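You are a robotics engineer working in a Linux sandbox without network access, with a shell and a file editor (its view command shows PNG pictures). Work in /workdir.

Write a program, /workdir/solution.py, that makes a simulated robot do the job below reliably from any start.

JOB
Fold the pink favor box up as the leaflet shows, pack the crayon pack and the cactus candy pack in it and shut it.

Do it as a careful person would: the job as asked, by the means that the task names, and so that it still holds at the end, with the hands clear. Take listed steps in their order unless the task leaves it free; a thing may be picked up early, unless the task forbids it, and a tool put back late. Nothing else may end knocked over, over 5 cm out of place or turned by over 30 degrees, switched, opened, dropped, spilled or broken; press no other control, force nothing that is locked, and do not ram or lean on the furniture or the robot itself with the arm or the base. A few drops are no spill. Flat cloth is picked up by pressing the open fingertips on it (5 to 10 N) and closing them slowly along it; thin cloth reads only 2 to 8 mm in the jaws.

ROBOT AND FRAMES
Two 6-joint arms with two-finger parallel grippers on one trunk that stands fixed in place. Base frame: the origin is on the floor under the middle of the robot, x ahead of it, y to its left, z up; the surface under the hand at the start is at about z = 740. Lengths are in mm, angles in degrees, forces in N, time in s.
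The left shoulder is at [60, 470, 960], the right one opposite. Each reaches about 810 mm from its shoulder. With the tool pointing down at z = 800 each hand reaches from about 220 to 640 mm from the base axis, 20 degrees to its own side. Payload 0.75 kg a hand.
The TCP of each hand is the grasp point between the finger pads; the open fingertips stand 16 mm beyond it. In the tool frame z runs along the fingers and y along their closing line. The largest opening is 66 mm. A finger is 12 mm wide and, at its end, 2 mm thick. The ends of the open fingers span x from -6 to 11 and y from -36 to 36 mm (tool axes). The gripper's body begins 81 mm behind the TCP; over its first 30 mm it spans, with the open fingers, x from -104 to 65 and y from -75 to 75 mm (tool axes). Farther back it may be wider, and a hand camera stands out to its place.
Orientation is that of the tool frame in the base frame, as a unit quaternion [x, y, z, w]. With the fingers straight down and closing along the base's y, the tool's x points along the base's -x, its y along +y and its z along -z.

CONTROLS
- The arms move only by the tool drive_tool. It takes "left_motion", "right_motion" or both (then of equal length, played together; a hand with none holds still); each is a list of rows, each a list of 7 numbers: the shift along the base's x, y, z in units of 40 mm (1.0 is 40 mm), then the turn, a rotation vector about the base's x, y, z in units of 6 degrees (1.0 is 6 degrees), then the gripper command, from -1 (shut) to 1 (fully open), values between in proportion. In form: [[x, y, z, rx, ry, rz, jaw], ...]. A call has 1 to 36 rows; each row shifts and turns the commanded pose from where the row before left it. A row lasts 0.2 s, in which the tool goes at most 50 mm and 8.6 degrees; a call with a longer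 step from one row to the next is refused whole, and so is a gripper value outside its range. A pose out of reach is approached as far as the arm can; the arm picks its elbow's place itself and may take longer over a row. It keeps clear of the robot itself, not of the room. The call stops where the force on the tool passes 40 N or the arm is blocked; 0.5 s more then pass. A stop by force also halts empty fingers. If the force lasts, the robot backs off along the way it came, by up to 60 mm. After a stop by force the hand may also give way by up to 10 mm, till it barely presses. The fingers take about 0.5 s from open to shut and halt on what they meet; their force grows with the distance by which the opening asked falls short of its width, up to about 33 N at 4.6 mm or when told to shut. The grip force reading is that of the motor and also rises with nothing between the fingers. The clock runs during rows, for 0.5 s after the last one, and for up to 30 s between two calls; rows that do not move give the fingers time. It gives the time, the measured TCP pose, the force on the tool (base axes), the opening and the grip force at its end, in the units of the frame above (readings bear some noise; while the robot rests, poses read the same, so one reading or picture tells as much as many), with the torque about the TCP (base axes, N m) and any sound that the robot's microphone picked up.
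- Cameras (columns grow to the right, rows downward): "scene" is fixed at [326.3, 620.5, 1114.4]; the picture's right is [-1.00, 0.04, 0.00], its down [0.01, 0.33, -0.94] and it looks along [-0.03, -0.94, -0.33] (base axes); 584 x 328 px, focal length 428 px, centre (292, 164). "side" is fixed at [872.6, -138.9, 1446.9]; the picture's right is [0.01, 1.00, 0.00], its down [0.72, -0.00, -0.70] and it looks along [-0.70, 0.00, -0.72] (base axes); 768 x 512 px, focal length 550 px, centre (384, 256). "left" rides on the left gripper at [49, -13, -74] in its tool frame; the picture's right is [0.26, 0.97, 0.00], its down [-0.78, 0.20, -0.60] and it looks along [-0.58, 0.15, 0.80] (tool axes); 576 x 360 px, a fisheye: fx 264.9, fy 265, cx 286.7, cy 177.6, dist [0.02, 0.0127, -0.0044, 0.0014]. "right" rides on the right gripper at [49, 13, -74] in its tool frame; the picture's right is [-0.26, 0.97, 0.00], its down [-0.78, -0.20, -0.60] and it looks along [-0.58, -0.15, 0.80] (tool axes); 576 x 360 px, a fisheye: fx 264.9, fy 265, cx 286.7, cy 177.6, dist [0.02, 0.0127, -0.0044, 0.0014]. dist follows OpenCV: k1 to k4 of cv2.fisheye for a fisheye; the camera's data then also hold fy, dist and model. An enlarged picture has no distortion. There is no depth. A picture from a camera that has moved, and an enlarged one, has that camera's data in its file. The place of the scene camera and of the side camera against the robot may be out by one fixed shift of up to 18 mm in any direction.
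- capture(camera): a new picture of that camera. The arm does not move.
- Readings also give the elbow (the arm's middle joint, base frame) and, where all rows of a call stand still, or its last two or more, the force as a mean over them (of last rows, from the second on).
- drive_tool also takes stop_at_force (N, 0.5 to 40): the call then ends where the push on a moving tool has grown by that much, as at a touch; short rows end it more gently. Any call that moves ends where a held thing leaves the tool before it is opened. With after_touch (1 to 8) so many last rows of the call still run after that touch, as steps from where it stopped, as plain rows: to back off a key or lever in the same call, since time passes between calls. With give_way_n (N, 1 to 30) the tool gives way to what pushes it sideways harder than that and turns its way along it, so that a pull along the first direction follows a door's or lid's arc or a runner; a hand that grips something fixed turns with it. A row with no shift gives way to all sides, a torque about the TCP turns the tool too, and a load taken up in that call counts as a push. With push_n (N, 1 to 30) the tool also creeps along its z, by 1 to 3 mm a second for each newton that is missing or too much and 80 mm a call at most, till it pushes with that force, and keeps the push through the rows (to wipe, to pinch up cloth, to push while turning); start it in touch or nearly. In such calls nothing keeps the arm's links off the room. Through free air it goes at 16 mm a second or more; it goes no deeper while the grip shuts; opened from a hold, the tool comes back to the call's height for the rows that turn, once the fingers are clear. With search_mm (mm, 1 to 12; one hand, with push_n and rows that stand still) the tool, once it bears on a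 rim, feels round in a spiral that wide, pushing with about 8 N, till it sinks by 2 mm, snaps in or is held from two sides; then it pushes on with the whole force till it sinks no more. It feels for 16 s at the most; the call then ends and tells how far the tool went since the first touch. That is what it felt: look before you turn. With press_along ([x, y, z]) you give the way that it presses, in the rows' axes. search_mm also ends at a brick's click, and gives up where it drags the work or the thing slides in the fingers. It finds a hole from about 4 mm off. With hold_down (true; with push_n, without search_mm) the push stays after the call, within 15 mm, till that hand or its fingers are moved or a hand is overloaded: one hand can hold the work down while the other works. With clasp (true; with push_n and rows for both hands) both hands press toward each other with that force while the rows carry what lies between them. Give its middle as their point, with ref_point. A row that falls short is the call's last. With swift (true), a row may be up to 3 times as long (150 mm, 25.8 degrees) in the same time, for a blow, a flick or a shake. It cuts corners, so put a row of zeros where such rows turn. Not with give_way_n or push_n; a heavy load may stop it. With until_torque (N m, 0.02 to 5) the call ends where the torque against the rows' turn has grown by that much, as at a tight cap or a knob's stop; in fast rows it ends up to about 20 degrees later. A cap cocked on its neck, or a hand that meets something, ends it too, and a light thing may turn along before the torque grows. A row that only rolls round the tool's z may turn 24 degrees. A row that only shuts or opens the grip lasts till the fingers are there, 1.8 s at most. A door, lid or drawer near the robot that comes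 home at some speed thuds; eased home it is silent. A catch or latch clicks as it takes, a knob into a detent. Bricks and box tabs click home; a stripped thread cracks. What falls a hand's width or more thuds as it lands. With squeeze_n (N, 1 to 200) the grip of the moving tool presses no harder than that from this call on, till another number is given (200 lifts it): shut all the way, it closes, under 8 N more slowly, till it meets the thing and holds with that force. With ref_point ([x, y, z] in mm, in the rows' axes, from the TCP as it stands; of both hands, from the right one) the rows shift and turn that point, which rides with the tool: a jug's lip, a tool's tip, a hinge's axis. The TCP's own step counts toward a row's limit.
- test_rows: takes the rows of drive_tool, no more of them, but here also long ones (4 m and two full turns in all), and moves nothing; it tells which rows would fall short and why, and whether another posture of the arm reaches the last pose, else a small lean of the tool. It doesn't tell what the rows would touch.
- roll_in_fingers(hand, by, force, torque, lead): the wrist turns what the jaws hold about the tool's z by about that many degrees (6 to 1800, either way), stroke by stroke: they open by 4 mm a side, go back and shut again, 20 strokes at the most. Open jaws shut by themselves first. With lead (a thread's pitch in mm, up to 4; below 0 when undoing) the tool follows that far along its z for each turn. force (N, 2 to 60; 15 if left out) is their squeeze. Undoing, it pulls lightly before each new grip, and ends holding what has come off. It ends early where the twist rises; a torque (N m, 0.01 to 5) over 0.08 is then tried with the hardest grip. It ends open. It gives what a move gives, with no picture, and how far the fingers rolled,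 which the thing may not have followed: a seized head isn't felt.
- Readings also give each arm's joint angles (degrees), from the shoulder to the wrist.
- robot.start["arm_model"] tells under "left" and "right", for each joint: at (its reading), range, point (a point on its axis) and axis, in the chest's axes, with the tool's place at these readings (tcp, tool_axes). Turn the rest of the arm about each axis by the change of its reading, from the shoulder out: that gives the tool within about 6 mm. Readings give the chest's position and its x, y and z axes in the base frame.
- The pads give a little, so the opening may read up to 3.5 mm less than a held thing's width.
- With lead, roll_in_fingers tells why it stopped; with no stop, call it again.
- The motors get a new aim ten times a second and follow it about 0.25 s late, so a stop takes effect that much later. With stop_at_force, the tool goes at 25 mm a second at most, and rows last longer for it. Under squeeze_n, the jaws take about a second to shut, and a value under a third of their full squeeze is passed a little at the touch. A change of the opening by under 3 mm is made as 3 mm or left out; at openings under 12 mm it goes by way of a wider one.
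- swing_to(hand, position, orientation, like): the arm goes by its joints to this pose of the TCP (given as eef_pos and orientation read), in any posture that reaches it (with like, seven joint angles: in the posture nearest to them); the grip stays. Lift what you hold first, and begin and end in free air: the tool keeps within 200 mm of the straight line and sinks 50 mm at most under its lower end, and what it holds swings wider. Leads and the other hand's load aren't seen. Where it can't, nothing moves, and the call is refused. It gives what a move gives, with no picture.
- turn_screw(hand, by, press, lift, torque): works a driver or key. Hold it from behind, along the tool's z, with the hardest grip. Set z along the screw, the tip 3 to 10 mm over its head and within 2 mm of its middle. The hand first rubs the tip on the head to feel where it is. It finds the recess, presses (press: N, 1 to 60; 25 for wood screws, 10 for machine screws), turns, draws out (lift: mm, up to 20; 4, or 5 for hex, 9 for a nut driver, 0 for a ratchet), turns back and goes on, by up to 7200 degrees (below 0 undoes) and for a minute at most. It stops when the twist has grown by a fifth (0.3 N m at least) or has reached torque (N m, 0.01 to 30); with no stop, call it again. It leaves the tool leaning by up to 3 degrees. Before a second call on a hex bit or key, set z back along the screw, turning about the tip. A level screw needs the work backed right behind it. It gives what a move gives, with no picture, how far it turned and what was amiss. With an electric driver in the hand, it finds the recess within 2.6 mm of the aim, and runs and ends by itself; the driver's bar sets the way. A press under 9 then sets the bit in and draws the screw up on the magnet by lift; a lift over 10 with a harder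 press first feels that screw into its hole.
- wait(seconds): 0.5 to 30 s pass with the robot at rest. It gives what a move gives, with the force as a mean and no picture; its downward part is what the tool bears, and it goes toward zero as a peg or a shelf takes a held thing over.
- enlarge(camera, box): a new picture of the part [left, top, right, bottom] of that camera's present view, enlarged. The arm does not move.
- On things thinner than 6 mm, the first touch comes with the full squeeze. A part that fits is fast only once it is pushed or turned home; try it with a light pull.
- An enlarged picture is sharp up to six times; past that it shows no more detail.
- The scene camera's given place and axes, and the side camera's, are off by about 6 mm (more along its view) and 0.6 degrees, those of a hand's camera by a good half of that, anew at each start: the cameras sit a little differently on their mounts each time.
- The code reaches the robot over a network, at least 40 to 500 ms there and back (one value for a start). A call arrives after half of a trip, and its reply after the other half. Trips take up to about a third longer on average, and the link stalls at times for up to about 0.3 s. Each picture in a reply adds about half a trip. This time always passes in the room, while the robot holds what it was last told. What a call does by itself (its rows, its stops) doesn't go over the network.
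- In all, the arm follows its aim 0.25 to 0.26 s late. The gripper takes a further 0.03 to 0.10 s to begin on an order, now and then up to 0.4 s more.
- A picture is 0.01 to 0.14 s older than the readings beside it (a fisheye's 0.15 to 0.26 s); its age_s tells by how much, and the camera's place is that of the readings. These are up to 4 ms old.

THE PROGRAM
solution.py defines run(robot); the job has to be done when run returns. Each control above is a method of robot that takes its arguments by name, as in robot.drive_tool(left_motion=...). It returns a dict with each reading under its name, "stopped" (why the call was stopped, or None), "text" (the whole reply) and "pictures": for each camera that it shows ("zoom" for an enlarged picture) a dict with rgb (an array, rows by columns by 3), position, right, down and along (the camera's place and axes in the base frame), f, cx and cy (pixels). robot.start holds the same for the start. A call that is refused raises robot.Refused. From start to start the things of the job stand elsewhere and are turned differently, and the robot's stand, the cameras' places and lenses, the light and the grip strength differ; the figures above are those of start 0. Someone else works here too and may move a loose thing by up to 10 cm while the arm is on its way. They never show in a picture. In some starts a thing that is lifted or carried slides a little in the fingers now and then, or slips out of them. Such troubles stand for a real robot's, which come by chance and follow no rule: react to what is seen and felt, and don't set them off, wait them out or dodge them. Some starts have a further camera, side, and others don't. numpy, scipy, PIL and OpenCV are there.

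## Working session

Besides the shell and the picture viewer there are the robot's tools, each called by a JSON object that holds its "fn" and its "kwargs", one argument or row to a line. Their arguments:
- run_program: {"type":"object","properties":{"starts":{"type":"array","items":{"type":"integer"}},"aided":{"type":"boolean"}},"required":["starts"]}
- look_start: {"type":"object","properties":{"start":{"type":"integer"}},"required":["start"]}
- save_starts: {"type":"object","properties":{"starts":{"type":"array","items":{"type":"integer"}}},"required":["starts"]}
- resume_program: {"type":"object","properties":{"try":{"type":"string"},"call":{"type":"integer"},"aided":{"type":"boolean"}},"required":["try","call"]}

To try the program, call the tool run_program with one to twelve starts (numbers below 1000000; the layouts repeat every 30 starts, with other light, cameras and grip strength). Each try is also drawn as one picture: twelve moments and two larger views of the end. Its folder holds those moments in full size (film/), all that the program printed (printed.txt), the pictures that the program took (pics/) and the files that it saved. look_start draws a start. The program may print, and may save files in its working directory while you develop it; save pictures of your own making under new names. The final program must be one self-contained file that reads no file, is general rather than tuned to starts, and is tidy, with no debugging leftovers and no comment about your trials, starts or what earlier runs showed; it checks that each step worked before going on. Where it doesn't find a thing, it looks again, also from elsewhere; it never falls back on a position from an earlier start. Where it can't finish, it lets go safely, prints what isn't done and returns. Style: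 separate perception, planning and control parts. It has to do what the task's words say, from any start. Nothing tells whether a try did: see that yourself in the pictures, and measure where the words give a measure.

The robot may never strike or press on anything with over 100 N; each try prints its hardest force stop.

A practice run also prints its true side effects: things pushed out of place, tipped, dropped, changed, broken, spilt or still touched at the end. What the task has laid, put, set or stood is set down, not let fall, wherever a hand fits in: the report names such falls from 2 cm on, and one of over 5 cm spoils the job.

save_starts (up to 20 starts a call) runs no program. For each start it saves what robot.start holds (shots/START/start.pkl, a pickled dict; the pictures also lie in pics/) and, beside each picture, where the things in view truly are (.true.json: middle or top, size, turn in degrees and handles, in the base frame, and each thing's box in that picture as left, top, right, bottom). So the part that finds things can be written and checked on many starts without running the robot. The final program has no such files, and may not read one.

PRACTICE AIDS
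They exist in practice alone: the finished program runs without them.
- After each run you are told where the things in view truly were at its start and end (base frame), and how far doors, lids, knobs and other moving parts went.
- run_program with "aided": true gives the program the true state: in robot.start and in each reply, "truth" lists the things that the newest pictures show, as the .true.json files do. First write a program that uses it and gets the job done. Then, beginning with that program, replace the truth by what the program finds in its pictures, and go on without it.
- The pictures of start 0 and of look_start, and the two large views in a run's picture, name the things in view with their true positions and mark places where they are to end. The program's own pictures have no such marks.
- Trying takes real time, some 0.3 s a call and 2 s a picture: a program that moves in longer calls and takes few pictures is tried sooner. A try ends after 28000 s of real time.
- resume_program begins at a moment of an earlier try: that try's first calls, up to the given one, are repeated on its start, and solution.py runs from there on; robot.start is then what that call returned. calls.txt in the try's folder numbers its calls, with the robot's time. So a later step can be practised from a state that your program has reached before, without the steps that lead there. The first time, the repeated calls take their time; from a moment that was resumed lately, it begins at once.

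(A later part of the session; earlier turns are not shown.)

```bash
cd /workdir; cat exp/box.py exp/ctl.py exp/com.py
```

```text
def _sym(h): return [(a,b) for a,b in h]+[(a,-b) for a,b in h[::-1]]
# panel: parent, hinge origin in the parent (along, across), heading of the panel in the parent, outline (along, across)
PANELS={'floor':(None,(0,0),0,_sym([(-56.5,88.3),(56.5,88.3)])),
 'front':('floor',(-56.5,0),180,_sym([(0,85),(54.2,85),(54.2,10.5),(49,9.1),(45.2,5.3),(43.8,.1)])),
 'back':('floor',(56.5,0),0,_sym([(0,85),(55.1,85)])),
 'lid':('back',(55.1,0),0,_sym([(0,77.3),(109.4,77.3)])),
 'tuck':('lid',(109.4,0),0,_sym([(0,72.2),(26,72.2),(33.2,71),(40.8,65.8),(45.4,58.7),(46.9,51)]))}
for _n,_s in (('l',1),('r',-1)):
    _ear=[(0,2.5),(48.2,2.5),(52,6.5),(52,36.1),(27,50.3),(0,51.9)]
    PANELS[_n+'fe']=('front',(0,-85*_s),-90*_s,[(a,_s*b) for a,b in _ear])
    PANELS[_n+'be']=('back',(0,85*_s),90*_s,[(a,-_s*b) for a,b in _ear])
    PANELS[_n+'ow']=('floor',(0,88.3*_s),90*_s,_sym([(0,57.6),(55,57.6)]))
    PANELS[_n+'wt']=(_n+'ow',(55,0),0,_sym([(0,53.6),(6.8,53.3)]))
    PANELS[_n+'iw']=(_n+'wt',(6.8,0),0,_sym([(0,53.3),(52.4,50.7),(52.4,41),(55.4,38.5),(55.4,20.8),(52.4,17.8)]))
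    PANELS[_n+'lw']=('lid',(0,76.6*_s),90*_s,[(a,-_s*b) for a,b in [(0,1.4),(8.1,3),(15.2,6.6),(23.6,13.7),(30.8,21.9),(38.2,33.2),(46,46.7),(46,85.1),(0,102)]])
def frames(ang,c=np.zeros(3),R=np.eye(3)):
    F={'floor':(c+R[:,2]*1.4,R)}
    for n,(par,o,hd,_) in PANELS.items():
        if par: p,M=F[par]; F[n]=(p+M[:,:2]@o,M@Rz(hd)@Ry(-ang.get(n,0)))
    return F
def att(s,out=0,back=0,turn=0,pitch=0):
    """Hand attitude: body leaning out to its side and back to the lid; turn 0 = jaws across, fisheye in front; 90 = fisheye outside."""
    return Ry(pitch)@Rot.from_rotvec([-s*out,back,0],degrees=True).as_matrix()@Rz(-s*turn)@np.diag([-1.,1,-1])
import pickle, base64, time
np.set_printoptions(precision=1, suppress=True, linewidth=200)
DOWN=np.diag([-1.,1,-1]); TIP=16.
DATA=[]
LOGF=open('log.txt','w')
def log(*a): print(*a,file=LOGF,flush=True)
def f3(v): return ','.join(f'{x:.0f}' for x in v)
def rotv(R): return Rot.from_matrix(R).as_rotvec(degrees=True)
def rotm(v): return Rot.from_rotvec(v,degrees=True).as_matrix()
def grav(h,q):
    p,R,ax,pts=fk(h,q,True); t=np.zeros(6)
    for m,c,n in [(.8,(pts[1]+pts[2]*2)/3,2),(.7,(pts[2]+pts[3])/2,3),(.8,pts[3]+R[:,2]*85,5)]:
        t[:n]+=np.einsum('ij,ij->i',ax[:n],np.cross((c-pts[:n])/1000,[0,0,-9.81*m]))
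    return t
class Arm:
    def __init__(s,h,r):
        s.h=h; s.off=np.zeros(6); s.sag=np.zeros(6); s.dead=np.array([.2,1.,.45,.2,.25,.3]); s.bias=np.zeros(6)
        s.read(r); s.cp,s.cR=fk(h,s.q); s.qd=s.q.copy(); s.w=66.; s.dir=np.zeros(6)
    f=np.zeros(3); stiff=np.array([120,330,300,30,55,20.])
    def read(s,r):
        h=s.h; s.q=ik(h,r[h+'_eef_pos'],Rot.from_quat(r[h+'_orientation']).as_matrix(),q6(r,h))
        s.F=np.array(r.get(h+'_mean force',r[h+'_contact_force'])); s.width=r[h+'_grip_width']
    def true(s,q):
        p,R=fk(s.h,q+s.off+s.sag*grav(s.h,q)); return p+TIP*R[:,2],R
    def solve(s,p,R,like):
        q=ik(s.h,p-TIP*R[:,2],R,like+s.off)-s.off; return q-s.sag*grav(s.h,q)
    def posed(s,p,q):
        for _ in range(4):
            t=s.true(q)[0];ax,pts=fk(s.h,q,True)[2:];J=np.cross(ax[:3],t-pts[:3]).T
            q=q+np.r_[np.degrees(np.linalg.solve(J.T@J+400*np.eye(3),J.T@(p-t))),0,0,0]
        return s.true(q)[1]
    def aim(s): return s.true(s.qd)
    def now(s): return s.true(s.q)
    def expand(s,keys):
        p0,R0=s.aim(); w0=np.r_[s.w,s.f]; segs=[]
        for k in keys:
            p=np.array(k.get('p',p0),float);R=k.get('R',R0);w=np.r_[k.get('w',w0[0]),k.get('f',w0[1:])];v=k.get('v',150)
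            rv=rotv(R@R0.T); n=k.get('n') or max(.02,np.linalg.norm(p-p0)/(v*.2),np.linalg.norm(rv)/6.5,abs(w-w0)[0]/20,np.linalg.norm((w-w0)[1:])/14)
            if k.get('j'):
                like=np.array([58,30,90,0,600,0]);qa,qb=s.solve(p0,R0,like),s.solve(p,R,like);m=int(np.abs(qb-qa).max()/15)+1;pa,wa=p0,w0
                for f in np.arange(1,m+1)/m:
                    p1,R1,w1=pa+(p-pa)*f,s.posed(pa+(p-pa)*f,qa+(qb-qa)*f),wa+(w-wa)*f;rv=rotv(R1@R0.T)
                    segs.append((max(np.linalg.norm(p1-p0)/(v*.2),np.linalg.norm(rv)/7,np.abs(qb-qa).max()/m/10,.02),p0,p1-p0,R0,rv,w0,w1-w0));p0,R0,w0=p1,R1,w1
                continue
            segs.append((n,p0,p-p0,R0,rv,w0,w-w0)); p0,R0,w0=p,R,w
        ends=np.cumsum([g[0] for g in segs]); T=ends[-1]
        n=int(np.ceil(T+2.6)); st=np.ones(n); st[0]=.5; st[-3:]=[.55,.27,.08]; out=[]
        for t in np.cumsum(st)/st.sum()*T:
            i=min(np.searchsorted(ends,t),len(segs)-1); n,p,dp,R,rv,w,dw=segs[i]; f=1-(ends[i]-t)/n
            out.append((p+dp*f,rotm(rv*f)@R,w+dw*f))
        return out
    x=np.r_[.15,.9,.5,.15,.2,.15, 0,-.07,0,0,0,0, np.zeros(6)]; P=np.diag(np.r_[.1,.25,.2,.1,.1,.1, 0,.04,.06,.3,.3,0, 4,4,6,.7,.7,.7]**2); tr=np.zeros(6)
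    def row(s,t):
        if t is not None:
            q=s.solve(t[0],t[1],s.qd); d=q-s.qd; s.dir=np.clip(s.dir+d/.15,-1,1); s.tr=s.tr*np.exp(-np.abs(d).max()/12); s.qd=q; s.w=t[2][0]; s.f=t[2][1:]
        p,R=fk(s.h,s.qd+s.x[:6]*s.dir+s.x[6:12]*grav(s.h,s.qd)+s.tr+s.flex()); p=p+s.x[12:15]; R=rotm(s.x[15:])@R
        a=np.round((p-s.cp)/40,2); b=np.round(rotv(R@s.cR.T)/6,2)
        s.cp=s.cp+a*40; s.cR=rotm(b*6)@s.cR
        return [float(x) for x in (*a,*b,round(float(np.clip(s.w/33-1,-1,1)),2))]
    def flex(s):
        p,R,ax,pts=fk(s.h,s.qd,True); return np.degrees(np.cross(ax,p+TIP*R[:,2]-pts)@s.f/1000/s.stiff)
    def learn(s):
        p,R=fk(s.h,s.q); y=np.r_[s.cp-p,rotv(s.cR@R.T)]; J=jac(s.h,s.q)*np.r_[[17.45]*3,[1]*3][:,None]
        H=np.c_[J*s.dir,J*grav(s.h,s.q),np.eye(6)]; N=J@np.diag(np.array([.15,.4,.3,.6,.6,.6])**2)@J.T+np.eye(6)*.05
        G=s.P@H.T@np.linalg.inv(H@s.P@H.T+N); s.x=s.x+G@(y-H@s.x); s.P=s.P-G@H@s.P
        s.tr=np.linalg.solve(J.T@J+.01*np.eye(6),J.T@(y-H@s.x))
    def trim(s):
        e=(s.qd-s.q); flip=(np.abs(e)>[.07,.07,.1,.4,.25,.6])&(np.sign(e)!=s.dir)
        s.dir=np.where(flip,np.sign(e),s.dir); s.tr=np.where(flip,0,s.tr)
    def reset(s):
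        s.cp,s.cR=fk(s.h,s.q); s.qd=s.q.copy(); s.f=np.zeros(3); s.dir=np.zeros(6); s.tr=np.zeros(6); s.x=np.r_[s.x[:12],np.zeros(6)]
        s.P=s.P.copy(); s.P[12:]=0; s.P[:,12:]=0; s.P[12:,12:]=np.diag([9,9,16,.3,.3,.3])
class Bot:
    def __init__(s,robot):
        s.r=robot; s.last=robot.start; s.n=0
        if 'left_eef_pos' in s.last: s.arm={h:Arm(h,s.last) for h in SIDE}
    def go(s,tag='',fine=0,kw={},ang={},**keys):
        P={h:s.arm[h].expand(k) for h,k in keys.items()}; n=max(map(len,P.values()))
        for h in P: P[h]+=[None]*(n-len(P[h]))
        n=len(P[h])
        for i in range(0,n,36):
            s.last=r=s.r.drive_tool(**{h+'_motion':[s.arm[h].row(t) for t in P[h][i:i+36]] for h in P},**kw); s.n+=1
            for a in s.arm.values(): a.read(r); DATA.append((a.h,a.h in P,tag,a.q,ik(a.h,a.cp,a.cR,a.q),a.F,r[a.h+'_torque']))
            pickle.dump(DATA,open('data.pkl','wb'))
            ex={k:v for k,v in r.items() if v and not k.startswith(('left_','right_','chest','time','text','truth','stops so','stopped in')) and 'allow' not in k}
            if ex: log('  !!',tag,str(ex)[:200])
            if any('reach' in k for k in ex): raise SystemExit
            if r['stopped'] or any('reach' in k for k in ex):
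                for h in P:
                    s.arm[h].reset()
                fine=0; break
        if fine:
            for h in P: s.arm[h].learn()
            err={h:np.linalg.norm(s.arm[h].now()[0]-s.arm[h].aim()[0]) for h in P}
            if fine>0 and max(err.values())>2:
                for h in P: s.arm[h].trim()
                return s.go(tag and tag+f' ({max(err.values()):.1f})',fine-1,**{h:[K()] for h in P})
        for h in P:
            a=s.arm[h];p,R=a.now();pd,Rd=a.aim()
            if tag: log(f'#{s.n} {tag} {h[0]}',f3(s.tobox(p)),'e',f3((p-pd)@s.bR),'F',f3(a.F@s.bR),'w',a.width)
        return r
    def tobox(s,p): return (p-s.bc)@s.bR
    def P(s,u,v,z): return s.bc+s.bR@[u,v,z]
    def cap(s,cam):
        r=s.r.capture(camera=cam); s.n+=1; s.tr=r.get('truth'); return r['pictures'][cam]
    def zoom(s,cam,P,half):
        c=s.cams[cam];d=(np.array(P)-c['position']);z=d@c['along'];u=c['cx']+c['f']*(d@c['right'])/z;v=c['cy']+c['f']*(d@c['down'])/z;k=half*c['f']/z
        r=s.r.enlarge(camera=cam,box=[int(u-k),int(v-k),int(u+k),int(v+k)]); s.n+=1; s.tr=r.get('truth'); return r['pictures']['zoom']
    def state(s,tr=None):
        T={t['name'].replace('pink favor box','').strip():t for t in (tr or s.last['truth'])}
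        log('    ',f3([*T['']['centre'],T['']['yaw']+90,T['']['tilt']]) if '' in T else '',' '.join(f"{''.join(w[0] for w in n.split())}={t['now']:.0f}" for n,t in sorted(T.items()) if abs(t.get('now',0))>.6))
        return T
    def save(s,name):
        pickle.dump({k:({h:a.__dict__ for h,a in v.items()} if k=='arm' else v) for k,v in s.__dict__.items() if k not in('r','last')},open(name+'.pkl','wb')); log('SAVED',name,'call',s.n)
    def load(s,blob):
        d=pickle.loads(base64.b64decode(blob)); arms=d.pop('arm'); s.__dict__.update(d); s.arm={}
        for h,v in arms.items(): a=Arm.__new__(Arm); a.__dict__.update(v); s.arm[h]=a
def K(p=None,R=None,w=None,v=None,n=None,f=None): return {k:x for k,x in dict(p=p,R=R,w=w,v=v,n=n,f=f).items() if x is not None}
Z=np.array([0,0,1.])
cs=lambda a:np.cos(np.radians(a)); sn=lambda a:np.sin(np.radians(a))
NAMES={'fw':'front','bw':'back','l':'lid','tf':'tuck'}
def rebox(b,cam=None,**ang):
    if cam: b.cap(cam)
    T=b.state(b.tr if cam else None)
    if '' in T: b.bc=np.array(T['']['centre'][:2]+[740.]);b.bR=Rz(T['']['yaw']+90)
    else: log('no box in truth')
    for n,t in T.items():
        k=''.join(w[0] for w in n.split())
        if 'now' in t: b.__dict__.setdefault('ang',{})[NAMES.get(k,k)]=t['now']
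def B(b,h,p=None,a=None,w=None,v=None,fin=0,n=None):
    """Key in the box frame, mirrored for the hand: p=(u, outward, z); fin: offset of the tool's middle from p along the jaw line."""
    s=SIDE[h]; st=b.__dict__.setdefault('mem',{}).setdefault(h,{})
    if a is not None: st['a']=a
    R=b.bR@att(s,*st['a'])
    return K(None if p is None else b.P(p[0],s*p[1],p[2])+R[:,1]*s*fin,R,w,v,n)
def mv(b,tag,fine=0,L=None,R=None,both=None,st=False,ang={},**kw):
    ks={h:[B(b,h,*k) if isinstance(k,tuple) else dict(B(b,h,*k),j=1) if isinstance(k,list) else k for k in x] for h,x in (('left',L or both),('right',R or both)) if x}
    r=b.go(tag,fine,kw,ang,**ks)
    if st: b.state()
    return r
OTHER={'left':'right','right':'left'}
def one(b,h,tag,keys,fine=0,**kw): return mv(b,tag,fine,**{h[0].upper():keys},**kw)
def press(b,hs,force,tag='',z=741.5):
    ks={}
    for h in hs:
        a=b.arm[h];p,R=a.aim();p[2]=z+abs(R[2,1])*a.w/2+abs(R[2,0])*5;ks[h]=[K(p,v=50),K(f=-force*Z)]
    b.go(tag,**ks);ks={}
    for h in hs:
        a=b.arm[h];p=a.aim()[0];e=a.now()[0][2]-p[2]
        if abs(e)>3: ks[h]=[K(p+e*Z,v=50)]
    if ks: b.go(tag,**ks)
def pry(b,h,edge,inward,r,a,fin,hold,ha,ths=(25,55),over=22):
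    """edge (u,out) and inward (du,dout) mirrored for h; hold mirrored for the other hand."""
    g=OTHER[h];e=np.array(edge)-6*np.array(inward);V=b.bR@[inward[0],SIDE[h]*inward[1],0];A,G=b.arm[h],b.arm[g]
    b.go('over',1,**{h:[B(b,h,(*e,50),a,66,None,fin),B(b,h,(*e,10),fin=fin)],g:[B(b,g,(*hold,50),ha,66),B(b,g,(*hold,12))]})
    press(b,[h],8,'touch'); press(b,[g],20,'hold')
    p=A.aim()[0];p[2]=A.now()[0][2]
    b.go('in',**{g:[K(G.aim()[0]-V*(6+over-6),v=30)],h:[K(n=3),K(p+6*V,n=1)]}); b.state(); a0=0
    for th in ths:
        b.go('lift',**{h:[K(p+6*V+r*(V*(1-cs(t))+Z*sn(t)),v=25) for t in np.arange(a0,th+1,5)]}); b.state(); a0=th
    b.go('',**{h:[K(A.aim()[0]-35*V+5*Z,v=60),K(A.aim()[0]-45*V+30*Z)],g:[K(n=1),K(G.now()[0]+30*Z)]}); rebox(b)
def straddle(b,h,th,r,out,du,dz=.52,v=50,w=66,u0=56.5,roll=None):
    s=SIDE[h];d=np.array([du,s*np.sqrt(1-du*du-dz*dz),dz]);roll=roll or min(th,105);n=np.array([-sn(roll),0,cs(roll)]);j=n-d*(n@d);j/=np.linalg.norm(j);y=-s*j
    return K(b.P(u0+r*cs(th),s*out,1.4+r*sn(th))+b.bR@(j*w/2-1.4*n),b.bR@np.c_[np.cross(y,-d),y,-d],w,v)

def up(b,h,d=30): return K(b.arm[h].aim()[0]+d*Z)
OFF=K(f=np.zeros(3))
def barc(th,r,v): return (56.5+r*cs(th)+4*sn(th),v,1.4+r*sn(th)-4*cs(th))

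def drag(b,c,yaw,at,n=3):
    at=dict(zip(SIDE,at));A=lambda h:att(SIDE[h],6,np.clip((290-b.P(*at[h],0)[0])/4,0,20),0)
    b.go('',-1,**{h:[dict(K(b.P(*at[h],65),A(h),0),j=1),K(b.P(*at[h],15))] for h in SIDE})
    press(b,SIDE,13,'dp'); z={h:b.arm[h].aim()[0][2]-740 for h in SIDE};c0=b.bc;y0=rotv(b.bR)[2];ks={h:[] for h in SIDE}
    for f in np.arange(1,7)/6:
        b.bc=c0+(np.array([*c,740.])-c0)*f;b.bR=Rz(y0+(yaw-y0)*f)
        for h in SIDE: ks[h].append(K(b.P(*at[h],z[h]),A(h),n=max(abs(yaw-y0)/30,np.linalg.norm(c0[:2]-c)/60,.5)))
    b.go('drag',-1,**{h:ks[h]+[OFF,K(b.P(*at[h],40),n=2)] for h in SIDE}); rebox(b)
    if abs(rotv(b.bR)[2]-yaw)>8 and n: drag(b,c,yaw,at.values(),n-1)
def farc(th,r,v): return (-56.5-r*cs(th)-4*sn(th),v,1.4+r*sn(th)-4*cs(th))
def FK(b,h,p,a,w,toward,v=50,n=None):
    """Key that puts one finger's inner tip at p (mirrored); toward: direction of the other finger."""
    s=SIDE[h];R=b.bR@att(s,*a);t=b.bR@[toward[0],s*toward[1],toward[2]]
    b.__dict__.setdefault('mem',{}).setdefault(h,{})['a']=a
    return K(b.P(p[0],s*p[1],p[2])+R[:,1]*np.sign(R[:,1]@t)*w/2,R,w,v,n)
def on(name,a,c,gap=0,**ang):
    p,M=frames(ang)[name]; return p+M@[a,c,-1.4-gap]
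def hold(b,h,u,v,a=(35,0,90),w=44,f=22,z=75,via=[]):
    one(b,h,'hold',via+[((u,v+z*.3,z),a,w),((u,v,10),)],-1); press(b,[h],f,'hold')
def front_ear(b,h,fw):
    a=(8,0,-90,-12);W=lambda r,v,n:tuple(on('front',r,-v,-1.4-n,front=fw));e=h[0]+'fe'
    one(b,h,'fe0',[[W(80,128,-20),a,0]],-1)
    one(b,h,'fe1',[(W(18,120,-20),a,0,80),(W(22,116,12),a,56,50)],st=1,ang={e:50})
    one(b,h,'fe2',[(W(22,85,10),a,52,60),(W(22,54,6),a,42,60)],st=1,ang={e:140})
    one(b,h,'fe3',[(W(22,54,8),a,6,50),K(n=1)],st=1,ang={e:165})
    one(b,h,'fe4',[(W(22,56,22),a,40,50),(W(35,106,22),a,45,70),(W(90,125,20),a,45)],ang={e:90}); rebox(b)
def back_ear(b,h,bw):
    a=(50,0,0,-20);e=h[0]+'be';T=(0,-1,0);P=lambda t,r=36,g=0,v=50:FK(b,h,on('lbe',r,-28,g,back=bw,lbe=t),a,66,T,v)
    b.go('be0',1,**{h:[dict(P(0,75,-55,150),j=1),P(0,66,7,80)]})
    b.go('be1',ang={e:60},**{h:[P(0,38,7),P(30),P(60)]}); b.state()
    b.go('be3',ang={e:165},**{h:[P(90),P(120),P(150),P(175),P(175,36,-5)]}); b.state()
    b.go('be4',ang={e:90},**{h:[P(150,v=80),P(120,v=80),P(80,v=80),P(70,80,v=120)]}); rebox(b)
def roll_in(b,h):
    T=(0,1,0);c=h[0];G=lambda t,x:{c+'ow':t,c+'wt':x/2,c+'iw':x/2}
    def P(t,x,lean,w=None,a=36,g=0,v=45,u=15,pitch=-40):
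        p=on('liw',a,-u,g,low=t,lwt=min(20,x/2),liw=x-min(20,x/2)); return FK(b,h,p,(lean,0,0,pitch),w or min(66,93-p[1]),T,v)
    b.go('r0',1,**{h:[dict(P(44,18,8,66,45,40,150,pitch=-35),j=1),P(44,18,8,66,40,20,80)]})
    b.go('r1',ang=G(90,30),**{h:[P(60,20,8,66,38,4),P(80,25,8,66,38,3),P(92,40,8,66,38,2)]}); b.state()
    b.go('r2',ang=G(90,120),**{h:[P(92,65,5,66),P(90,90,0,66),P(90,110,-5,54,pitch=-44),P(90,130,-5,pitch=-47),P(90,145,-5,a=40,pitch=-50)]}); b.state()
    b.go('r3',ang={'front':90},**{h:[P(90,145,-5,a=40,pitch=-50,u=42)]}); b.state()
    b.zoom('scene',b.P(-20,85*SIDE[h],40),90); b.state(b.tr)
    one(b,h,'pinch',[((42,85,24),None,10,30),K(w=0),K(n=2)],st=1,ang=G(90,180))
    b.zoom('scene',b.P(-20,85*SIDE[h],40),90); b.state(b.tr); b.save('pinched')
    one(b,h,'open',[((40,80,24),None,40,30)],st=1)
```

```bash
cd /workdir; cat tools/last.sh tools/mk.py; cat tools/geo.py tools/dry.py; cat exp/e19.py exp/e20.py exp/e21.py; cat runs/036_start19/log.txt; ls runs/036_start19 runs/036_start19/pics
```

```text
cd /workdir; date +%T; d=$(ls -d runs/*|tail -1); cat $d/log.txt; tail -5 $d/printed.txt
f=$(ls $d/pics/*.png | tail -${1:-6}); python3 tools/mont.py tmp/m.png ${2:-3} ${3:-500} $f
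import sys,base64
src=''.join(open(f'/workdir/exp/{n}.py').read()+'\n' for n in ('kin','vis','box','ctl',*sys.argv[1].split(',')))
blob=base64.b64encode(open(sys.argv[2],'rb').read()) if len(sys.argv)>2 else None
open('/workdir/solution.py','w').write(src+f'\nBLOB={blob!r}\n')
compile(src,'s','exec')
import cv2
from scipy.spatial import cKDTree
exec(open('/workdir/exp/kin.py').read()); exec(open('/workdir/exp/box.py').read())
np.set_printoptions(precision=0,suppress=True,linewidth=200)
def loft(secs,d=5):
    P=[]
    for a,b in zip(secs,secs[1:]):
        for t in np.linspace(0,1,int(abs(a[0]-b[0])/d)+2):
            z,x0,x1,y0,y1=np.array(a)*(1-t)+np.array(b)*t
            xs=np.linspace(x0,x1,int(abs(x1-x0)/d)+2);ys=np.linspace(y0,y1,int(abs(y1-y0)/d)+2)
            P+=[(x,y,z) for i,x in enumerate(xs) for j,y in enumerate(ys) if t in(0,1) or i in(0,len(xs)-1) or j in(0,len(ys)-1)]
    return np.array(P)
FING=loft([(0,-2,8,0,2),(-58,-24,24,8,25),(-68,-27,27,10,26),(-73,-19,19,10,26),(-87,-19,19,8,26)],4)
BODY={'rail':loft([(-87,-22,19,-75,75),(-105,-22,19,-75,75),(-110,-35,29,-75,75),(-115,-35,29,-75,75)],6),
 'd405':loft([(-106,-104,-100,-26,26),(-130,-117,-62,-26,26),(-150,-78,-40,-26,26)],6),
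 'wrist':loft([(-100,-40,-20,-15,15),(-116,-40,18,-36,36),(-165,-40,12,-38,38),(-245,-37,15,-38,38)],8)}
EYE=loft([(-88,50,56,-11,11),(-100,30,64,-11,11),(-110,48,54,-11,11)])
def hand(s,p,R,w):
    f=np.vstack([(FING+[0,w/2,0])*[1,k,1] for k in(1,-1)])
    return {n:q@R.T+p for n,q in dict(BODY,eye=EYE+[0,-13*s,0],fing=f[f[:,2]<-14],tip=f[f[:,2]>=-14]).items()}
def pdist(n,fr,P):
    q=(P-fr[0])@fr[1];O=np.array(PANELS[n][3],float);A=O;B=np.roll(O,-1,0);d=B-A
    r=q[:,None,:2]-A;t=np.clip((r*d).sum(2)/((d*d).sum(1)+1e-9),0,1);e=np.linalg.norm(r-t[...,None]*d,axis=2).min(1)
    ins=(((A[:,1]>q[:,1:2])!=(B[:,1]>q[:,1:2]))&(r[...,0]<d[:,0]*r[...,1]/(d[:,1]+1e-12))).sum(1)%2==1
    return np.hypot(np.where(ins,0,e),q[:,2]).min()-1.4
def check(ang,L=None,R=None,x0=345,lim=14,show=True,y0=0):
    F=frames(ang);H={};out=[];js=''
    for h,k in(('left',L),('right',R)):
        if k is None: continue
        s=SIDE[h];p=np.array(k[0],float);H[h]=hand(s,p,k[1],k[2])
        t=p+[x0,y0,740]-16*k[1][:,2];q=ik(h,t,k[1],np.array([58,30,90,0,60,0]));rr=np.linalg.norm(t-HAND*k[1][:,2]-[60,470*s,960])
        js+=f' {h[0]}:reach{rr:.0f} q{q[3:]}'; out.append((596-rr,h[0]+'.reach'))
        for n,P in H[h].items():
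            if n=='tip': continue
            if n!='fing': out.append((P[:,2].min(),f'{h[0]}.{n}/table'))
            out.append((np.maximum(P[:,0]+x0-150,P[:,2]-93).min(),f'{h[0]}.{n}/plate'))
            for m in F:
                if F[m][0][2]>2 or abs(F[m][1][2,2])<.999: out.append((pdist(m,F[m],P)+(8 if n=='fing' else 0),f'{h[0]}.{n}/{m}'))
    if len(H)==2:
        for n,P in H['left'].items():
            T=cKDTree(P)
            for m,Q in H['right'].items(): out.append((T.query(Q,distance_upper_bound=60)[0].min()-3,f'l.{n}/r.{m}'))
    out.sort()
    if show: print(' '.join(f'{n}={d-(8 if ".fing/" in n and n.count(".")==1 and "plate" not in n else 0):.0f}' for d,n in out[:6] if d<lim),'|',js)
    return out
import sys,os,base64
os.chdir('/workdir/tmp')
exec(open('/workdir/tools/geo.py').read())
exec(open('/workdir/solution.py').read())
LO=np.array([-175,-104,2,-175,-105,-175]);HI=np.array([175,70,178,175,126,175])
ANG={}
def clear(b,ang):
    F=frames(ang,b.bc,b.bR);H={};out={}
    for h,a in b.arm.items():
        p,R=a.aim();p=p.copy();p[2]=max(p[2],740);s=SIDE[h];H[h]=hand(s,p,R,a.w)
        out[h[0]+'.reach']=600-np.linalg.norm(p-(16+HAND)*R[:,2]-[60,470*s,960])
        m=np.minimum(a.qd-LO,HI-a.qd);out[f'{h[0]}.J{m.argmin()+1}']=m.min()+3;out[h[0]+'.sing']=abs(a.qd[4])-8
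        for n,P in H[h].items():
            if n=='tip': continue
            if n!='fing': out[f'{h[0]}.{n}/table']=P[:,2].min()-740
            out[f'{h[0]}.{n}/plate']=np.hypot(np.maximum(P[:,0]-150,0),np.maximum(P[:,2]-833,0)).min()-32
            for m in F:
                if F[m][0][2]>742 or abs(F[m][1][2,2])<.999: out[f'{h[0]}.{n}/{m}']=pdist(m,F[m],P[::2])+(7 if n=='fing' else 0)
    for n,P in H['left'].items():
        T=cKDTree(P)
        for m,Q in H['right'].items(): out[f'l.{n}|r.{m}']=T.query(Q[::2],distance_upper_bound=40)[0].min()-6
    return out
def go(s,tag='',fine=0,kw={},ang={},**keys):
    P={h:s.arm[h].expand(k) for h,k in keys.items()}; n=max(map(len,P.values()));W={};A0=dict(ANG);ANG.update(ang)
    for i in range(n):
        for h in P:
            a=s.arm[h];q=a.qd
            if i<len(P[h]): a.row(P[h][i]); a.q=a.qd
            if np.abs(q-a.qd).max()>25: W[h[0]+'.jump']=-np.abs(q-a.qd).max()
        if i%2==0 and i<n-2 or i==n-1:
            f=min(1,(i+.5)/max(n-2.6,.5))
            for k,d in clear(s,{k:A0.get(k,0)*(1-f)+v*f for k,v in ANG.items()}).items(): W[k]=min(W.get(k,99),d)
    bad=' '.join(f'{k}={d-(7 if "fing/" in k and "plate" not in k else 0):.0f}' for k,d in sorted(W.items(),key=lambda x:x[1])[:5] if d<8 and not(tag=='drag' and k.split('/')[-1] in PANELS))
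    if bad or '-v' in sys.argv: print(tag,*[h[0]+':'+f3(s.arm[h].qd) for h in P],bad)
    return {'stopped':None}
Bot.go=go
Bot.cap=Bot.zoom=Bot.state=Bot.save=lambda *a,**k:None
def rebox(b,cam=None,**ang): ANG.update(ang); b.ang=dict(ANG)
class Rb: start={}
run(Rb)
def run(robot):
    b=Bot(robot); b.load(BLOB); rebox(b,back=32,front=72,rlw=16,liw=13,riw=19,lbe=90,rfe=90)
    S=lambda *a,**k:straddle(b,'right',*a,**k);H=(20,0,-90)
    mv(b,'swap',L=[((-60,128,90),)],R=[[(20,60,100),H,44]])
    hold(b,'right',20,15,H,z=90); rebox(b)
    front_ear(b,'left',74)
    mv(b,'swap',R=[OFF,((20,45,90),),((0,150,100),)],L=[[(-25,70,100),H,24]])
    hold(b,'left',-25,10,H,24,z=90); rebox(b)
    back_ear(b,'right',32)
    b.go('in',-1,right=[dict(S(60,90,170,.4,.5,v=150),j=1),S(24,68,160,.4,.45,v=120),S(24,68,70,.4,.45,v=80)]); rebox(b)
    b.go('raise',right=[S(60,52,70,.45,.42),S(98,36,70,.45,.42)],ang=dict(back=88)); b.state()
    k=S(95,36,58,0,.42,w=6,roll=100);k['w']=0
    b.go('grip',right=[S(98,36,66,.3,.42,w=40),S(98,36,58,0,.42,w=30),k,K(n=2),K(f=-15*Z)],ang=dict(back=88,rbe=170)); b.state()
    mv(b,'free',-1,L=[OFF,((-25,40,90),),((-25,170,100),)]); rebox(b)
    b.save('held'); b.zoom('scene',b.P(0,0,60),200)
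    a=(50,0,0);T=(0,-1,0);P=lambda t,r=95,v=60:FK(b,'left',(15,88.3+r*cs(t),max(5,1.4+r*sn(t))),a,66,T,v)
    b.go('s0',1,left=[dict(P(25,140,150),j=1),P(0,128,80)])
    b.go('s1',left=[P(0,92,40),P(15),P(30)],ang=dict(low=25)); b.state()
    a=(45,0,0,-20)
    b.go('s2',left=[P(50),P(70)],ang=dict(low=62)); b.state()
    a=(45,0,0,-45)
    b.go('s3',left=[P(90),P(108)],ang=dict(low=95)); b.state()
    b.go('s4',left=[P(80,v=90),P(55,v=90),P(45,150,120)],ang=dict(low=48)); rebox(b)
    b.save('side'); b.zoom('scene',b.P(0,0,60),200)
def run(robot):
    b=Bot(robot); b.load(BLOB); rebox(b,back=92,front=76,rlw=13,liw=15,low=44,riw=19,lbe=90,rfe=90,lfe=90,rbe=172)
    roll_in(b,'left'); b.cap('side'); b.state(b.tr)
def run(robot):
    b=Bot(robot); b.load(BLOB); rebox(b,back=40,front=78,rlw=16,liw=13,riw=19)
    U=(1,0,0);v0=26;a=(25,-10,-90)
    P=lambda t,w=30,v=70:FK(b,'left',on('front',46,-v0,front=t),a,w,U,v)
    b.go('in',left=[FK(b,'left',(-90,v0+30,80),a,45,U,100),P(55,50)])
    for F,t in ((22,1),(22,30),(32,1)):
        b.go('hook',left=[P(88,45),P(115),P(143),K(f=F*np.array([sn(145),0,cs(145)]),n=4)],ang=dict(front=143)); b.state()
        if t>1 and hasattr(robot,'wait'): b.last=robot.wait(seconds=t); b.n+=1; b.state()
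        b.go('back',left=[OFF,P(120),P(95,45,30),P(65,45,20)],ang=dict(front=82)); rebox(b)
    b.save('front')
     384,-4,741,-5,0 bw=92 liw=15 llw=-1 low=44 lwt=4 l=-2 rbe=172 rfe=91 riw=19 rlw=13
#135 r0 (2.7) l 16,202,66 e -2,0,-0 F -5,6,4 w 65.5
#136 r1 l 20,98,89 e 2,4,-0 F -6,11,4 w 65.2
     384,-4,741,-4,0 bw=92 lbe=90 lfe=91 liw=31 llw=-5 low=88 lwt=13 rbe=172 rfe=91 rlw=13
#137 r2 l 15,75,39 e 1,-2,7 F 2,-4,7 w 31.3
     384,-4,741,-4,0 bw=92 lbe=90 lfe=90 liw=125 llw=-3 low=90 lwt=14 rbe=172 rfe=91 rlw=13
#138 r3 l 37,73,35 e -3,-4,3 F -10,8,9 w 31.3
     390,-3,741,-7,0 bw=92 lbe=90 lfe=90 liw=124 llw=-3 low=90 lwt=17 rbe=172 rfe=91 rlw=13
     390,-3,741,-7,0 bw=92 lbe=90 lfe=90 liw=124 llw=-3 low=90 lwt=17 rbe=172 rfe=91 rlw=13
#140 pinch l 40,79,35 e -2,-6,11 F -7,-1,16 w 17.4
     391,-3,741,-8,0 bw=92 lbe=90 lfe=90 liw=125 llw=-3 low=90 lwt=35 rbe=172 rfe=91 rlw=13
     391,-3,741,-8,0 bw=92 lbe=90 lfe=90 liw=125 llw=-3 low=90 lwt=35 rbe=172 rfe=91 rlw=13
SAVED pinched call 141
#142 open l 39,79,25 e -1,-1,2 F -5,9,5 w 38.3
     391,-3,741,-8,0 bw=92 lbe=90 lfe=90 liw=123 llw=-3 low=90 lwt=29 rbe=172 rfe=91 rlw=13
     391,-3,741,-8,0 bw=92 lbe=90 lfe=90 liw=123 llw=-3 low=90 lwt=29 rbe=172 rfe=91 rlw=13
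runs/036_start19:
calls.txt
data.pkl
film
film.png
log.txt
pics
pinched.pkl
printed.txt
solution.py

runs/036_start19/pics:
186_zoom.json
186_zoom.png
188_zoom.json
188_zoom.png
190_side.json
190_side.png
```

View /workdir/tmp/m.png

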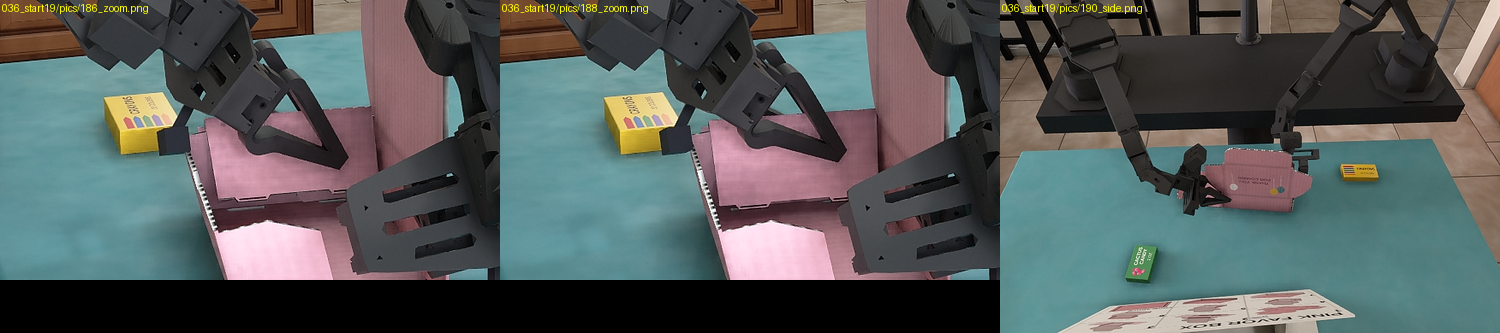

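View /workdir/runs/036_start19/pics/188_zoom.png

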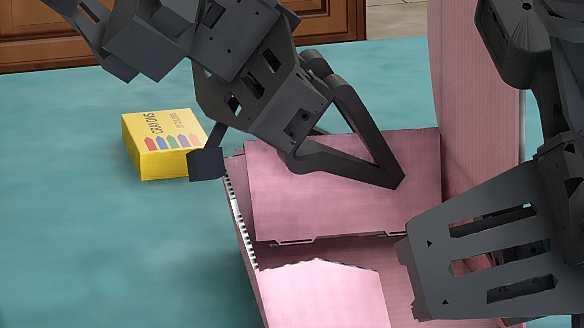

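```bash
cd /workdir; cat exp/e8.py exp/e16.py exp/e17.py exp/e18.py; cat runs/015_start19/log.txt | head -40; ls runs/015_start19/*.pkl; cat runs/033_start19/log.txt
```

```text
def run(robot):
    b=Bot(robot); b.load(BLOB)
    for i in range(2):
        mv(b,'free',-1,both=[((0,115,40),(15,0,90),66)])
        press(b,SIDE,10); z={h:b.arm[h].aim()[0][2]-740 for h in SIDE}
        b.bc=np.array([290,0,740.]);b.bR=Rz(0)
        b.go('drag',-1,**{h:[B(b,h,(0,115,z[h]),v=40),B(b,h,(0,115,40),v=80)] for h in SIDE}); rebox(b)
    b.save('placed')
    pry(b,'left',(0,202.5),(0,-1),58,(10,0,0),-33,(0,0),(20,0,90),(25,50))
    pry(b,'right',(0,202.5),(0,-1),58,(10,0,0),-33,(0,0),(20,0,90),(25,50))
    b.zoom('side',b.P(110,-50,0),150)
    pry(b,'right',(178,122.6),(0,-1),46,(10,0,0),-33,(178,60),(35,0,90))
    mv(b,'',-1,L=[((0,135,60),(30,0,90),66)],R=[((178,150,50),(58,10,90),0)])
    b.zoom('side',b.P(90,-50,30),130)
    b.save('edges')
    mv(b,'ready',1,L=[((0,135,20),)],R=[((178,135,10),None,None,60)]);press(b,['left'],20,'hold');rebox(b)
    mv(b,'under',R=[((178,102,10),None,None,40),((170,85,35),None,None,40)],st=1)
    def arc(th,r,v): return (56.5+r*cs(th)+4*sn(th),v,1.4+r*sn(th)-4*cs(th))
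    for th,r,v,a in ((30,105,68,(52,28,90)),(50,85,62,(46,38,90)),(75,72,58,(44,40,90)),(100,48,55,(36,36,80))):
        mv(b,f'arc{th}',R=[(arc(th,r,v),a,None,50)],st=1)
    b.cap('scene')
    b.bc=b.bc+[55,0,0]
    mv(b,'drag',L=[K(b.arm['left'].aim()[0]+[55,0,0],v=40)],R=[(arc(100,48,55),None,None,40)]); rebox(b)
    for th,r,v,a in ((125,46,45,(28,26,70)),(150,46,40,(22,15,70)),(170,46,40,(20,10,70)),(190,46,40,(20,10,70))):
        mv(b,f'arc{th}',R=[(arc(th,r,v),a,None,50)],st=1)
    b.cap('scene')
    mv(b,'',R=[((45,40,45),(25,35,70)),((100,50,55),(35,35,70))]);rebox(b,'side')
    b.save('back')
    for a in b.arm.values(): log(np.round(a.x,2).tolist())
def run(robot):
    b=Bot(robot); b.load(BLOB); rebox(b,rlw=16,liw=13,riw=19)
    S=lambda *a,**k:straddle(b,'right',*a,**k)
    mv(b,'ready',2,L=[((-40,40,60),(10,0,135),66),((-69,-30,40),(0,0,180)),((-69,-30,12),)],R=[((172,140,40),(56,0,0),66,None,-33),((172,132,5),None,None,60,-33)]);press(b,['left'],22,'hold');rebox(b)
    mv(b,'under',R=[((172,90,5),None,None,40,-33),((170,62,10),None,None,40,-33)],st=1)
    for ths in (((10,.1),(25,.2)),((40,.3),(55,.35))):
        b.go('crease',right=[S(t,222,60,du,u0=-56.5,v=90) for t,du in ths]); b.state()
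    b.zoom('scene',b.P(0,0,100),220)
    b.go('lower',right=[S(t,222,60,du,u0=-56.5,v=110) for t,du in ((40,.3),(25,.2),(10,.15))]); b.state()
    mv(b,'rehold',-1,L=[up(b,'left',45),((-32,10,55),(20,0,110),40),((-32,10,15),(25,0,90))]); rebox(b,front=22); press(b,['left'],20,'hold')
    for ths in (((45,95,58,.35),),((70,75,55,.4),(85,55,50,.4),(103,47,50,.4))):
        b.go('arc',right=[S(*k,v=70) for k in ths],ang=dict(back=ths[-1][0]-8)); b.state()
    b.go('rel',right=[S(70,55,62,.35,.4,v=80),S(38,65,64,.35,.42,v=80)],ang=dict(back=40))
    mv(b,'out',L=[up(b,'left',50),((-20,120,60),)],R=[S(38,70,160,.35,.42,v=100),((0,170,80),(25,0,40))]); rebox(b)
    drag(b,(378,0),0,((0,115),(0,-115)))
    b.save('far')
    U=(1,0,0);a=(0,-10,-90);v0=26
    b.go('over',1,left=[dict(FK(b,'left',(-100,60,60),a,66,U,150),j=1),FK(b,'left',(-117,v0,40),a,66,U,150),FK(b,'left',(-114,v0,8),a,66,U,100)],right=[B(b,'right',(25,70,60),(37,0,90),44),B(b,'right',(25,44,10))])
    rebox(b); press(b,['right'],22,'hold')
    edge=lambda t:on('front',54.2,-v0,front=t)+[3.9+6,0,-12]
    for ths in ((22,30),(40,50)):
        b.go('lift',left=[FK(b,'left',edge(t),a,66,U,30) for t in ths],ang=dict(front=ths[-1])); rebox(b)
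    for ths in (((70,43,60),(88,43,50)),((105,42,40),(125,42,35)),((145,42,30),(160,42,30)),((175,42,30),)):
        b.go('hook',left=[FK(b,'left',on('front',r,-v0,front=t),(min(25,(t-50)*.6),-10,-90),w,U) for t,r,w in ths],ang=dict(front=min(146,ths[-1][0]-5))); b.state()
    b.zoom('side',b.P(0,0,40),200)
    b.go('back',left=[FK(b,'left',on('front',44,-v0,front=t),(25,-10,-90),45,U,70) for t in (150,120,95,70)]+[FK(b,'left',(-75,v0+30,80),(25,-10,-90),45,U,100)],ang=dict(front=82)); rebox(b)
    b.save('front')
def run(robot):
    b=Bot(robot); b.load(BLOB); rebox(b,back=40,front=16,rlw=16,liw=13,riw=19)
    U=(1,0,0);a=(0,-10,-90);v0=26
    b.go('over',-1,left=[dict(FK(b,'left',(-100,60,60),a,66,U,150),j=1),FK(b,'left',(-117,v0,40),a,66,U,150)],right=[B(b,'right',(25,70,60),(37,0,90),44),B(b,'right',(25,44,12))])
    press(b,['right'],22,'hold'); rebox(b)
    b.go('down',1,left=[FK(b,'left',(-115,v0,6),a,66,U,100)])
    edge=lambda t:on('front',54.2,-v0,front=t)+[3.9+10,0,-12]
    for ths in ((19,),(25,30),(40,50)):
        b.go('lift',left=[FK(b,'left',edge(t),a,66,U,30) for t in ths],ang=dict(front=ths[-1])); rebox(b)
    for ths in (((73,43,60),(88,43,50)),((105,42,40),(125,42,35)),((145,42,30),(160,42,30)),((175,42,30),)):
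        b.go('hook',left=[FK(b,'left',on('front',r,-v0,front=t),(min(25,(t-50)*.6),-10,-90),w,U) for t,r,w in ths],ang=dict(front=min(146,ths[-1][0]-5))); b.state()
    b.zoom('side',b.P(0,0,40),200)
    b.go('back',left=[FK(b,'left',on('front',44,-v0,front=t),(25,-10,-90),45,U,70) for t in (150,120,95,70)]+[FK(b,'left',(-75,v0+30,80),(25,-10,-90),45,U,100)],ang=dict(front=82)); rebox(b)
    b.save('front')
def run(robot):
    b=Bot(robot); b.load(BLOB); rebox(b,back=40,front=78,rlw=16,liw=13,riw=19)
    front_ear(b,'left',78); back_ear(b,'left',40)
    mv(b,'swap',R=[OFF,((25,75,70),),((0,150,90),(25,0,90))],L=[[(20,90,100),(20,0,-90),44]])
    hold(b,'left',20,15,(20,0,-90),z=90); rebox(b)
    front_ear(b,'right',78); back_ear(b,'right',40)
    mv(b,'swap',L=[OFF,((10,60,90),)]); rebox(b)
    b.save('ears'); b.zoom('side',b.P(0,0,40),200)
#13 free l -3,116,44 e -3,1,4 F -10,4,2 w 65.8
#13 free r -4,-121,39 e -4,-6,-1 F 3,9,-5 w 66.1
#16 drag l -2,117,38 e -2,2,-2 F -0,1,-8 w 65.8
#16 drag r -0,-116,39 e -0,-1,-1 F -0,-0,-7 w 66.1
     304,1,742,-4,0 
#17 free l -2,114,41 e -2,-1,1 F -7,5,2 w 65.8
#17 free r 2,-116,39 e 2,-1,-1 F -3,-5,2 w 66.1
#20 drag l -1,116,40 e -1,1,-0 F 1,-1,-7 w 65.8
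#20 drag r -2,-116,39 e -2,-1,-1 F -0,-1,-6 w 66.1
     295,-1,742,-2,0 
SAVED placed call 20
#22 over (3.0) l -1,178,13 e -1,2,-3 F -6,5,3 w 65.8
#22 over (3.0) r -1,-1,11 e -1,-1,-1 F -6,-9,3 w 66.1
#23 touch l 1,178,2 e 1,2,3 F -6,10,21 w 66.1
#24 hold r 2,5,3 e 2,5,16 F -7,-14,22 w 66.1
#25 in r 7,23,3 e 7,1,16 F -7,-21,23 w 66.1
#25 in l 1,178,2 e 1,8,-0 F -6,17,13 w 66.1
     300,10,741,-2,0 
#26 lift l 1,175,22 e 1,10,-5 F 1,10,-5 w 66.1
     300,10,741,-2,0 liw=10 lwt=10
#27 lift l 0,154,45 e 0,4,-2 F 0,5,-6 w 66.1
     300,10,741,-2,0 liw=35 low=5 lwt=16
     299,10,742,-2,0 liw=14 lwt=2
#30 over (6.2) r -2,-179,12 e -2,-3,-4 F -6,-6,3 w 66.1
#30 over (6.2) l 2,-2,12 e 2,-2,-0 F -1,2,-4 w 65.8
#31 touch r 1,-177,3 e 1,-1,4 F -5,-8,22 w 66.1
#32 hold l 1,-6,1 e 1,-6,13 F -6,10,19 w 66.1
#33 in l 6,-22,1 e 6,-0,13 F -7,20,20 w 66.1
#33 in r 1,-177,3 e 1,-7,-0 F -5,-13,6 w 66.1
     303,-2,741,-2,0 lwt=2
#34 lift r 1,-175,23 e 1,-10,-5 F 0,-11,-7 w 66.1
     303,-2,741,-2,0 lwt=2 riw=8 row=2 rwt=8
#35 lift r 1,-156,48 e 1,-7,1 F -4,-12,2 w 66.1
     303,-2,741,-2,0 lwt=2 riw=46 rwt=9
     303,-2,742,-2,0 lwt=2 riw=19
#39 over (6.7) r 175,-99,8 e -3,-3,-8 F -12,-9,2 w 66.1
#39 over (6.7) l 179,59,12 e 1,-1,-0 F -4,3,-2 w 65.8
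#40 touch r 177,-97,3 e -1,-1,8 F -9,-8,24 w 66.1
#41 hold l 183,55,-1 e 5,-5,17 F -12,8,18 w 66.1
#42 in l 190,40,-1 e 12,2,17 F -11,15,17 w 66.1
runs/015_start19/back.pkl
runs/015_start19/data.pkl
runs/015_start19/edges.pkl
runs/015_start19/placed.pkl
     383,-3,742,-4,0 bw=32 fw=72 lbe=90 lfe=7 lwt=3 rfe=91 riw=19 rlw=16
#107 swap l -60,130,91 e 0,2,1 F 6,-6,-3 w 42.9
#107 swap r 21,-62,99 e 1,-2,-1 F -8,-10,-0 w 42.9
#108 hold r 20,-18,8 e 0,-3,-2 F -8,-9,4 w 42.9
#109 hold r 18,-15,0 e -2,-0,-3 F 4,8,17 w 42.9
     383,-3,741,-4,0 bw=32 fw=72 lbe=90 lfe=7 liw=13 lwt=3 rfe=91
#110 fe0 l -98,129,74 e -0,1,1 F 6,-8,-4 w 0.0
#111 fe1 l -53,118,25 e -2,2,-1 F -8,7,2 w 54.5
     383,-3,741,-4,0 bw=32 fw=92 lbe=90 lfe=51 liw=13 lwt=3 rfe=91
#112 fe2 l -56,57,25 e 0,3,1 F -6,10,4 w 41.8
     383,-3,741,-4,0 bw=32 fw=75 lbe=90 lfe=140 liw=13 lwt=3 rfe=91
#113 fe3 l -58,56,24 e -4,2,-1 F -8,9,5 w 6.7
     384,-3,741,-4,0 bw=32 fw=81 lbe=90 lfe=172 liw=13 lwt=3 rfe=91
#114 fe4 l -62,127,93 e 0,2,-0 F 7,-8,-4 w 43.5
     384,-4,741,-4,0 bw=32 fw=76 lbe=90 lfe=92 liw=13 lwt=3 rfe=91
#115 swap l -25,72,98 e -0,1,-2 F -8,6,0 w 25.5
#115 swap r 2,-148,102 e 2,2,2 F 7,7,-5 w 42.9
#116 hold l -24,11,11 e 1,1,1 F -8,9,3 w 25.5
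#117 hold l -29,11,-3 e -4,1,-7 F 9,-11,16 w 25.5
#118 hold l -29,11,-4 e -4,1,-0 F 2,-3,24 w 25.5
     384,-3,741,-4,0 bw=32 fw=76 lbe=90 lfe=92 liw=13 lwt=3 rfe=91 riw=19
#120 be0 (2.9) r 78,-129,34 e 2,0,1 F -2,-1,-5 w 64.1
#121 be1 r 58,-85,63 e 3,-2,-2 F 1,-2,-6 w 64.1
     384,-4,741,-4,0 bw=38 fw=76 lbe=90 lfe=92 rbe=50 rfe=91 riw=19 rlw=16
#122 be3 r 71,-28,41 e -1,-0,1 F -8,-7,7 w 63.8
     384,-4,741,-4,0 bw=19 fw=76 lbe=90 lfe=92 lwt=3 rbe=172 rfe=91 rlw=16
#123 be4 r 33,-92,103 e 1,1,-0 F 7,7,-7 w 64.1
     384,-4,741,-4,0 bw=30 fw=76 lbe=90 lfe=92 lwt=3 rbe=91 rfe=91 riw=19 rlw=16
#124 in r 101,-64,53 e -1,-1,-2 F -13,-7,5 w 64.1
     384,-4,741,-4,0 bw=30 fw=76 lbe=90 lfe=92 lwt=3 rbe=91 rfe=91 rlw=16
#125 raise r 31,-86,43 e 7,-1,3 F 15,6,-7 w 64.4
     384,-4,741,-4,0 bw=85 fw=76 lbe=90 lfe=92 rbe=91 rfe=91 riw=19 rlw=16
#126 grip r 51,-61,34 e -1,-3,-3 F -6,-5,20 w 5.2
     384,-4,741,-5,0 bw=92 fw=76 lbe=90 lfe=91 rbe=172 rfe=91 riw=19 rlw=13
#127 free l -27,171,98 e -2,1,-2 F 10,-6,-3 w 25.5
     384,-4,741,-5,0 bw=92 lfe=91 liw=13 lwt=3 rbe=172 rfe=91 riw=19 rlw=13
SAVED held call 127
#129 s0 l 14,194,32 e -1,-1,1 F -7,1,4 w 65.5
#130 s1 l 14,150,71 e -1,1,-3 F 1,0,-7 w 65.8
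     384,-4,742,-5,0 bw=92 lbe=90 liw=21 low=19 lwt=9 rbe=172 rfe=91 rlw=13
#131 s2 l 7,99,111 e 0,2,-2 F 0,3,-6 w 65.8
     384,-4,741,-5,0 bw=92 lbe=90 liw=24 low=55 lwt=10 rbe=172 rfe=91 rlw=13
#132 s3 l -0,40,107 e 1,4,-1 F -6,10,4 w 65.8
     384,-4,741,-5,0 bw=92 lfe=91 liw=29 llw=-5 low=90 lwt=12 l=-2 rbe=172 rfe=91 rlw=13
#133 s4 l -3,170,124 e -1,-1,-0 F 7,-5,-7 w 65.5
     384,-4,741,-5,0 bw=92 liw=15 llw=-1 low=44 lwt=4 l=-2 rbe=172 rfe=91 riw=19 rlw=13
SAVED side call 133
```

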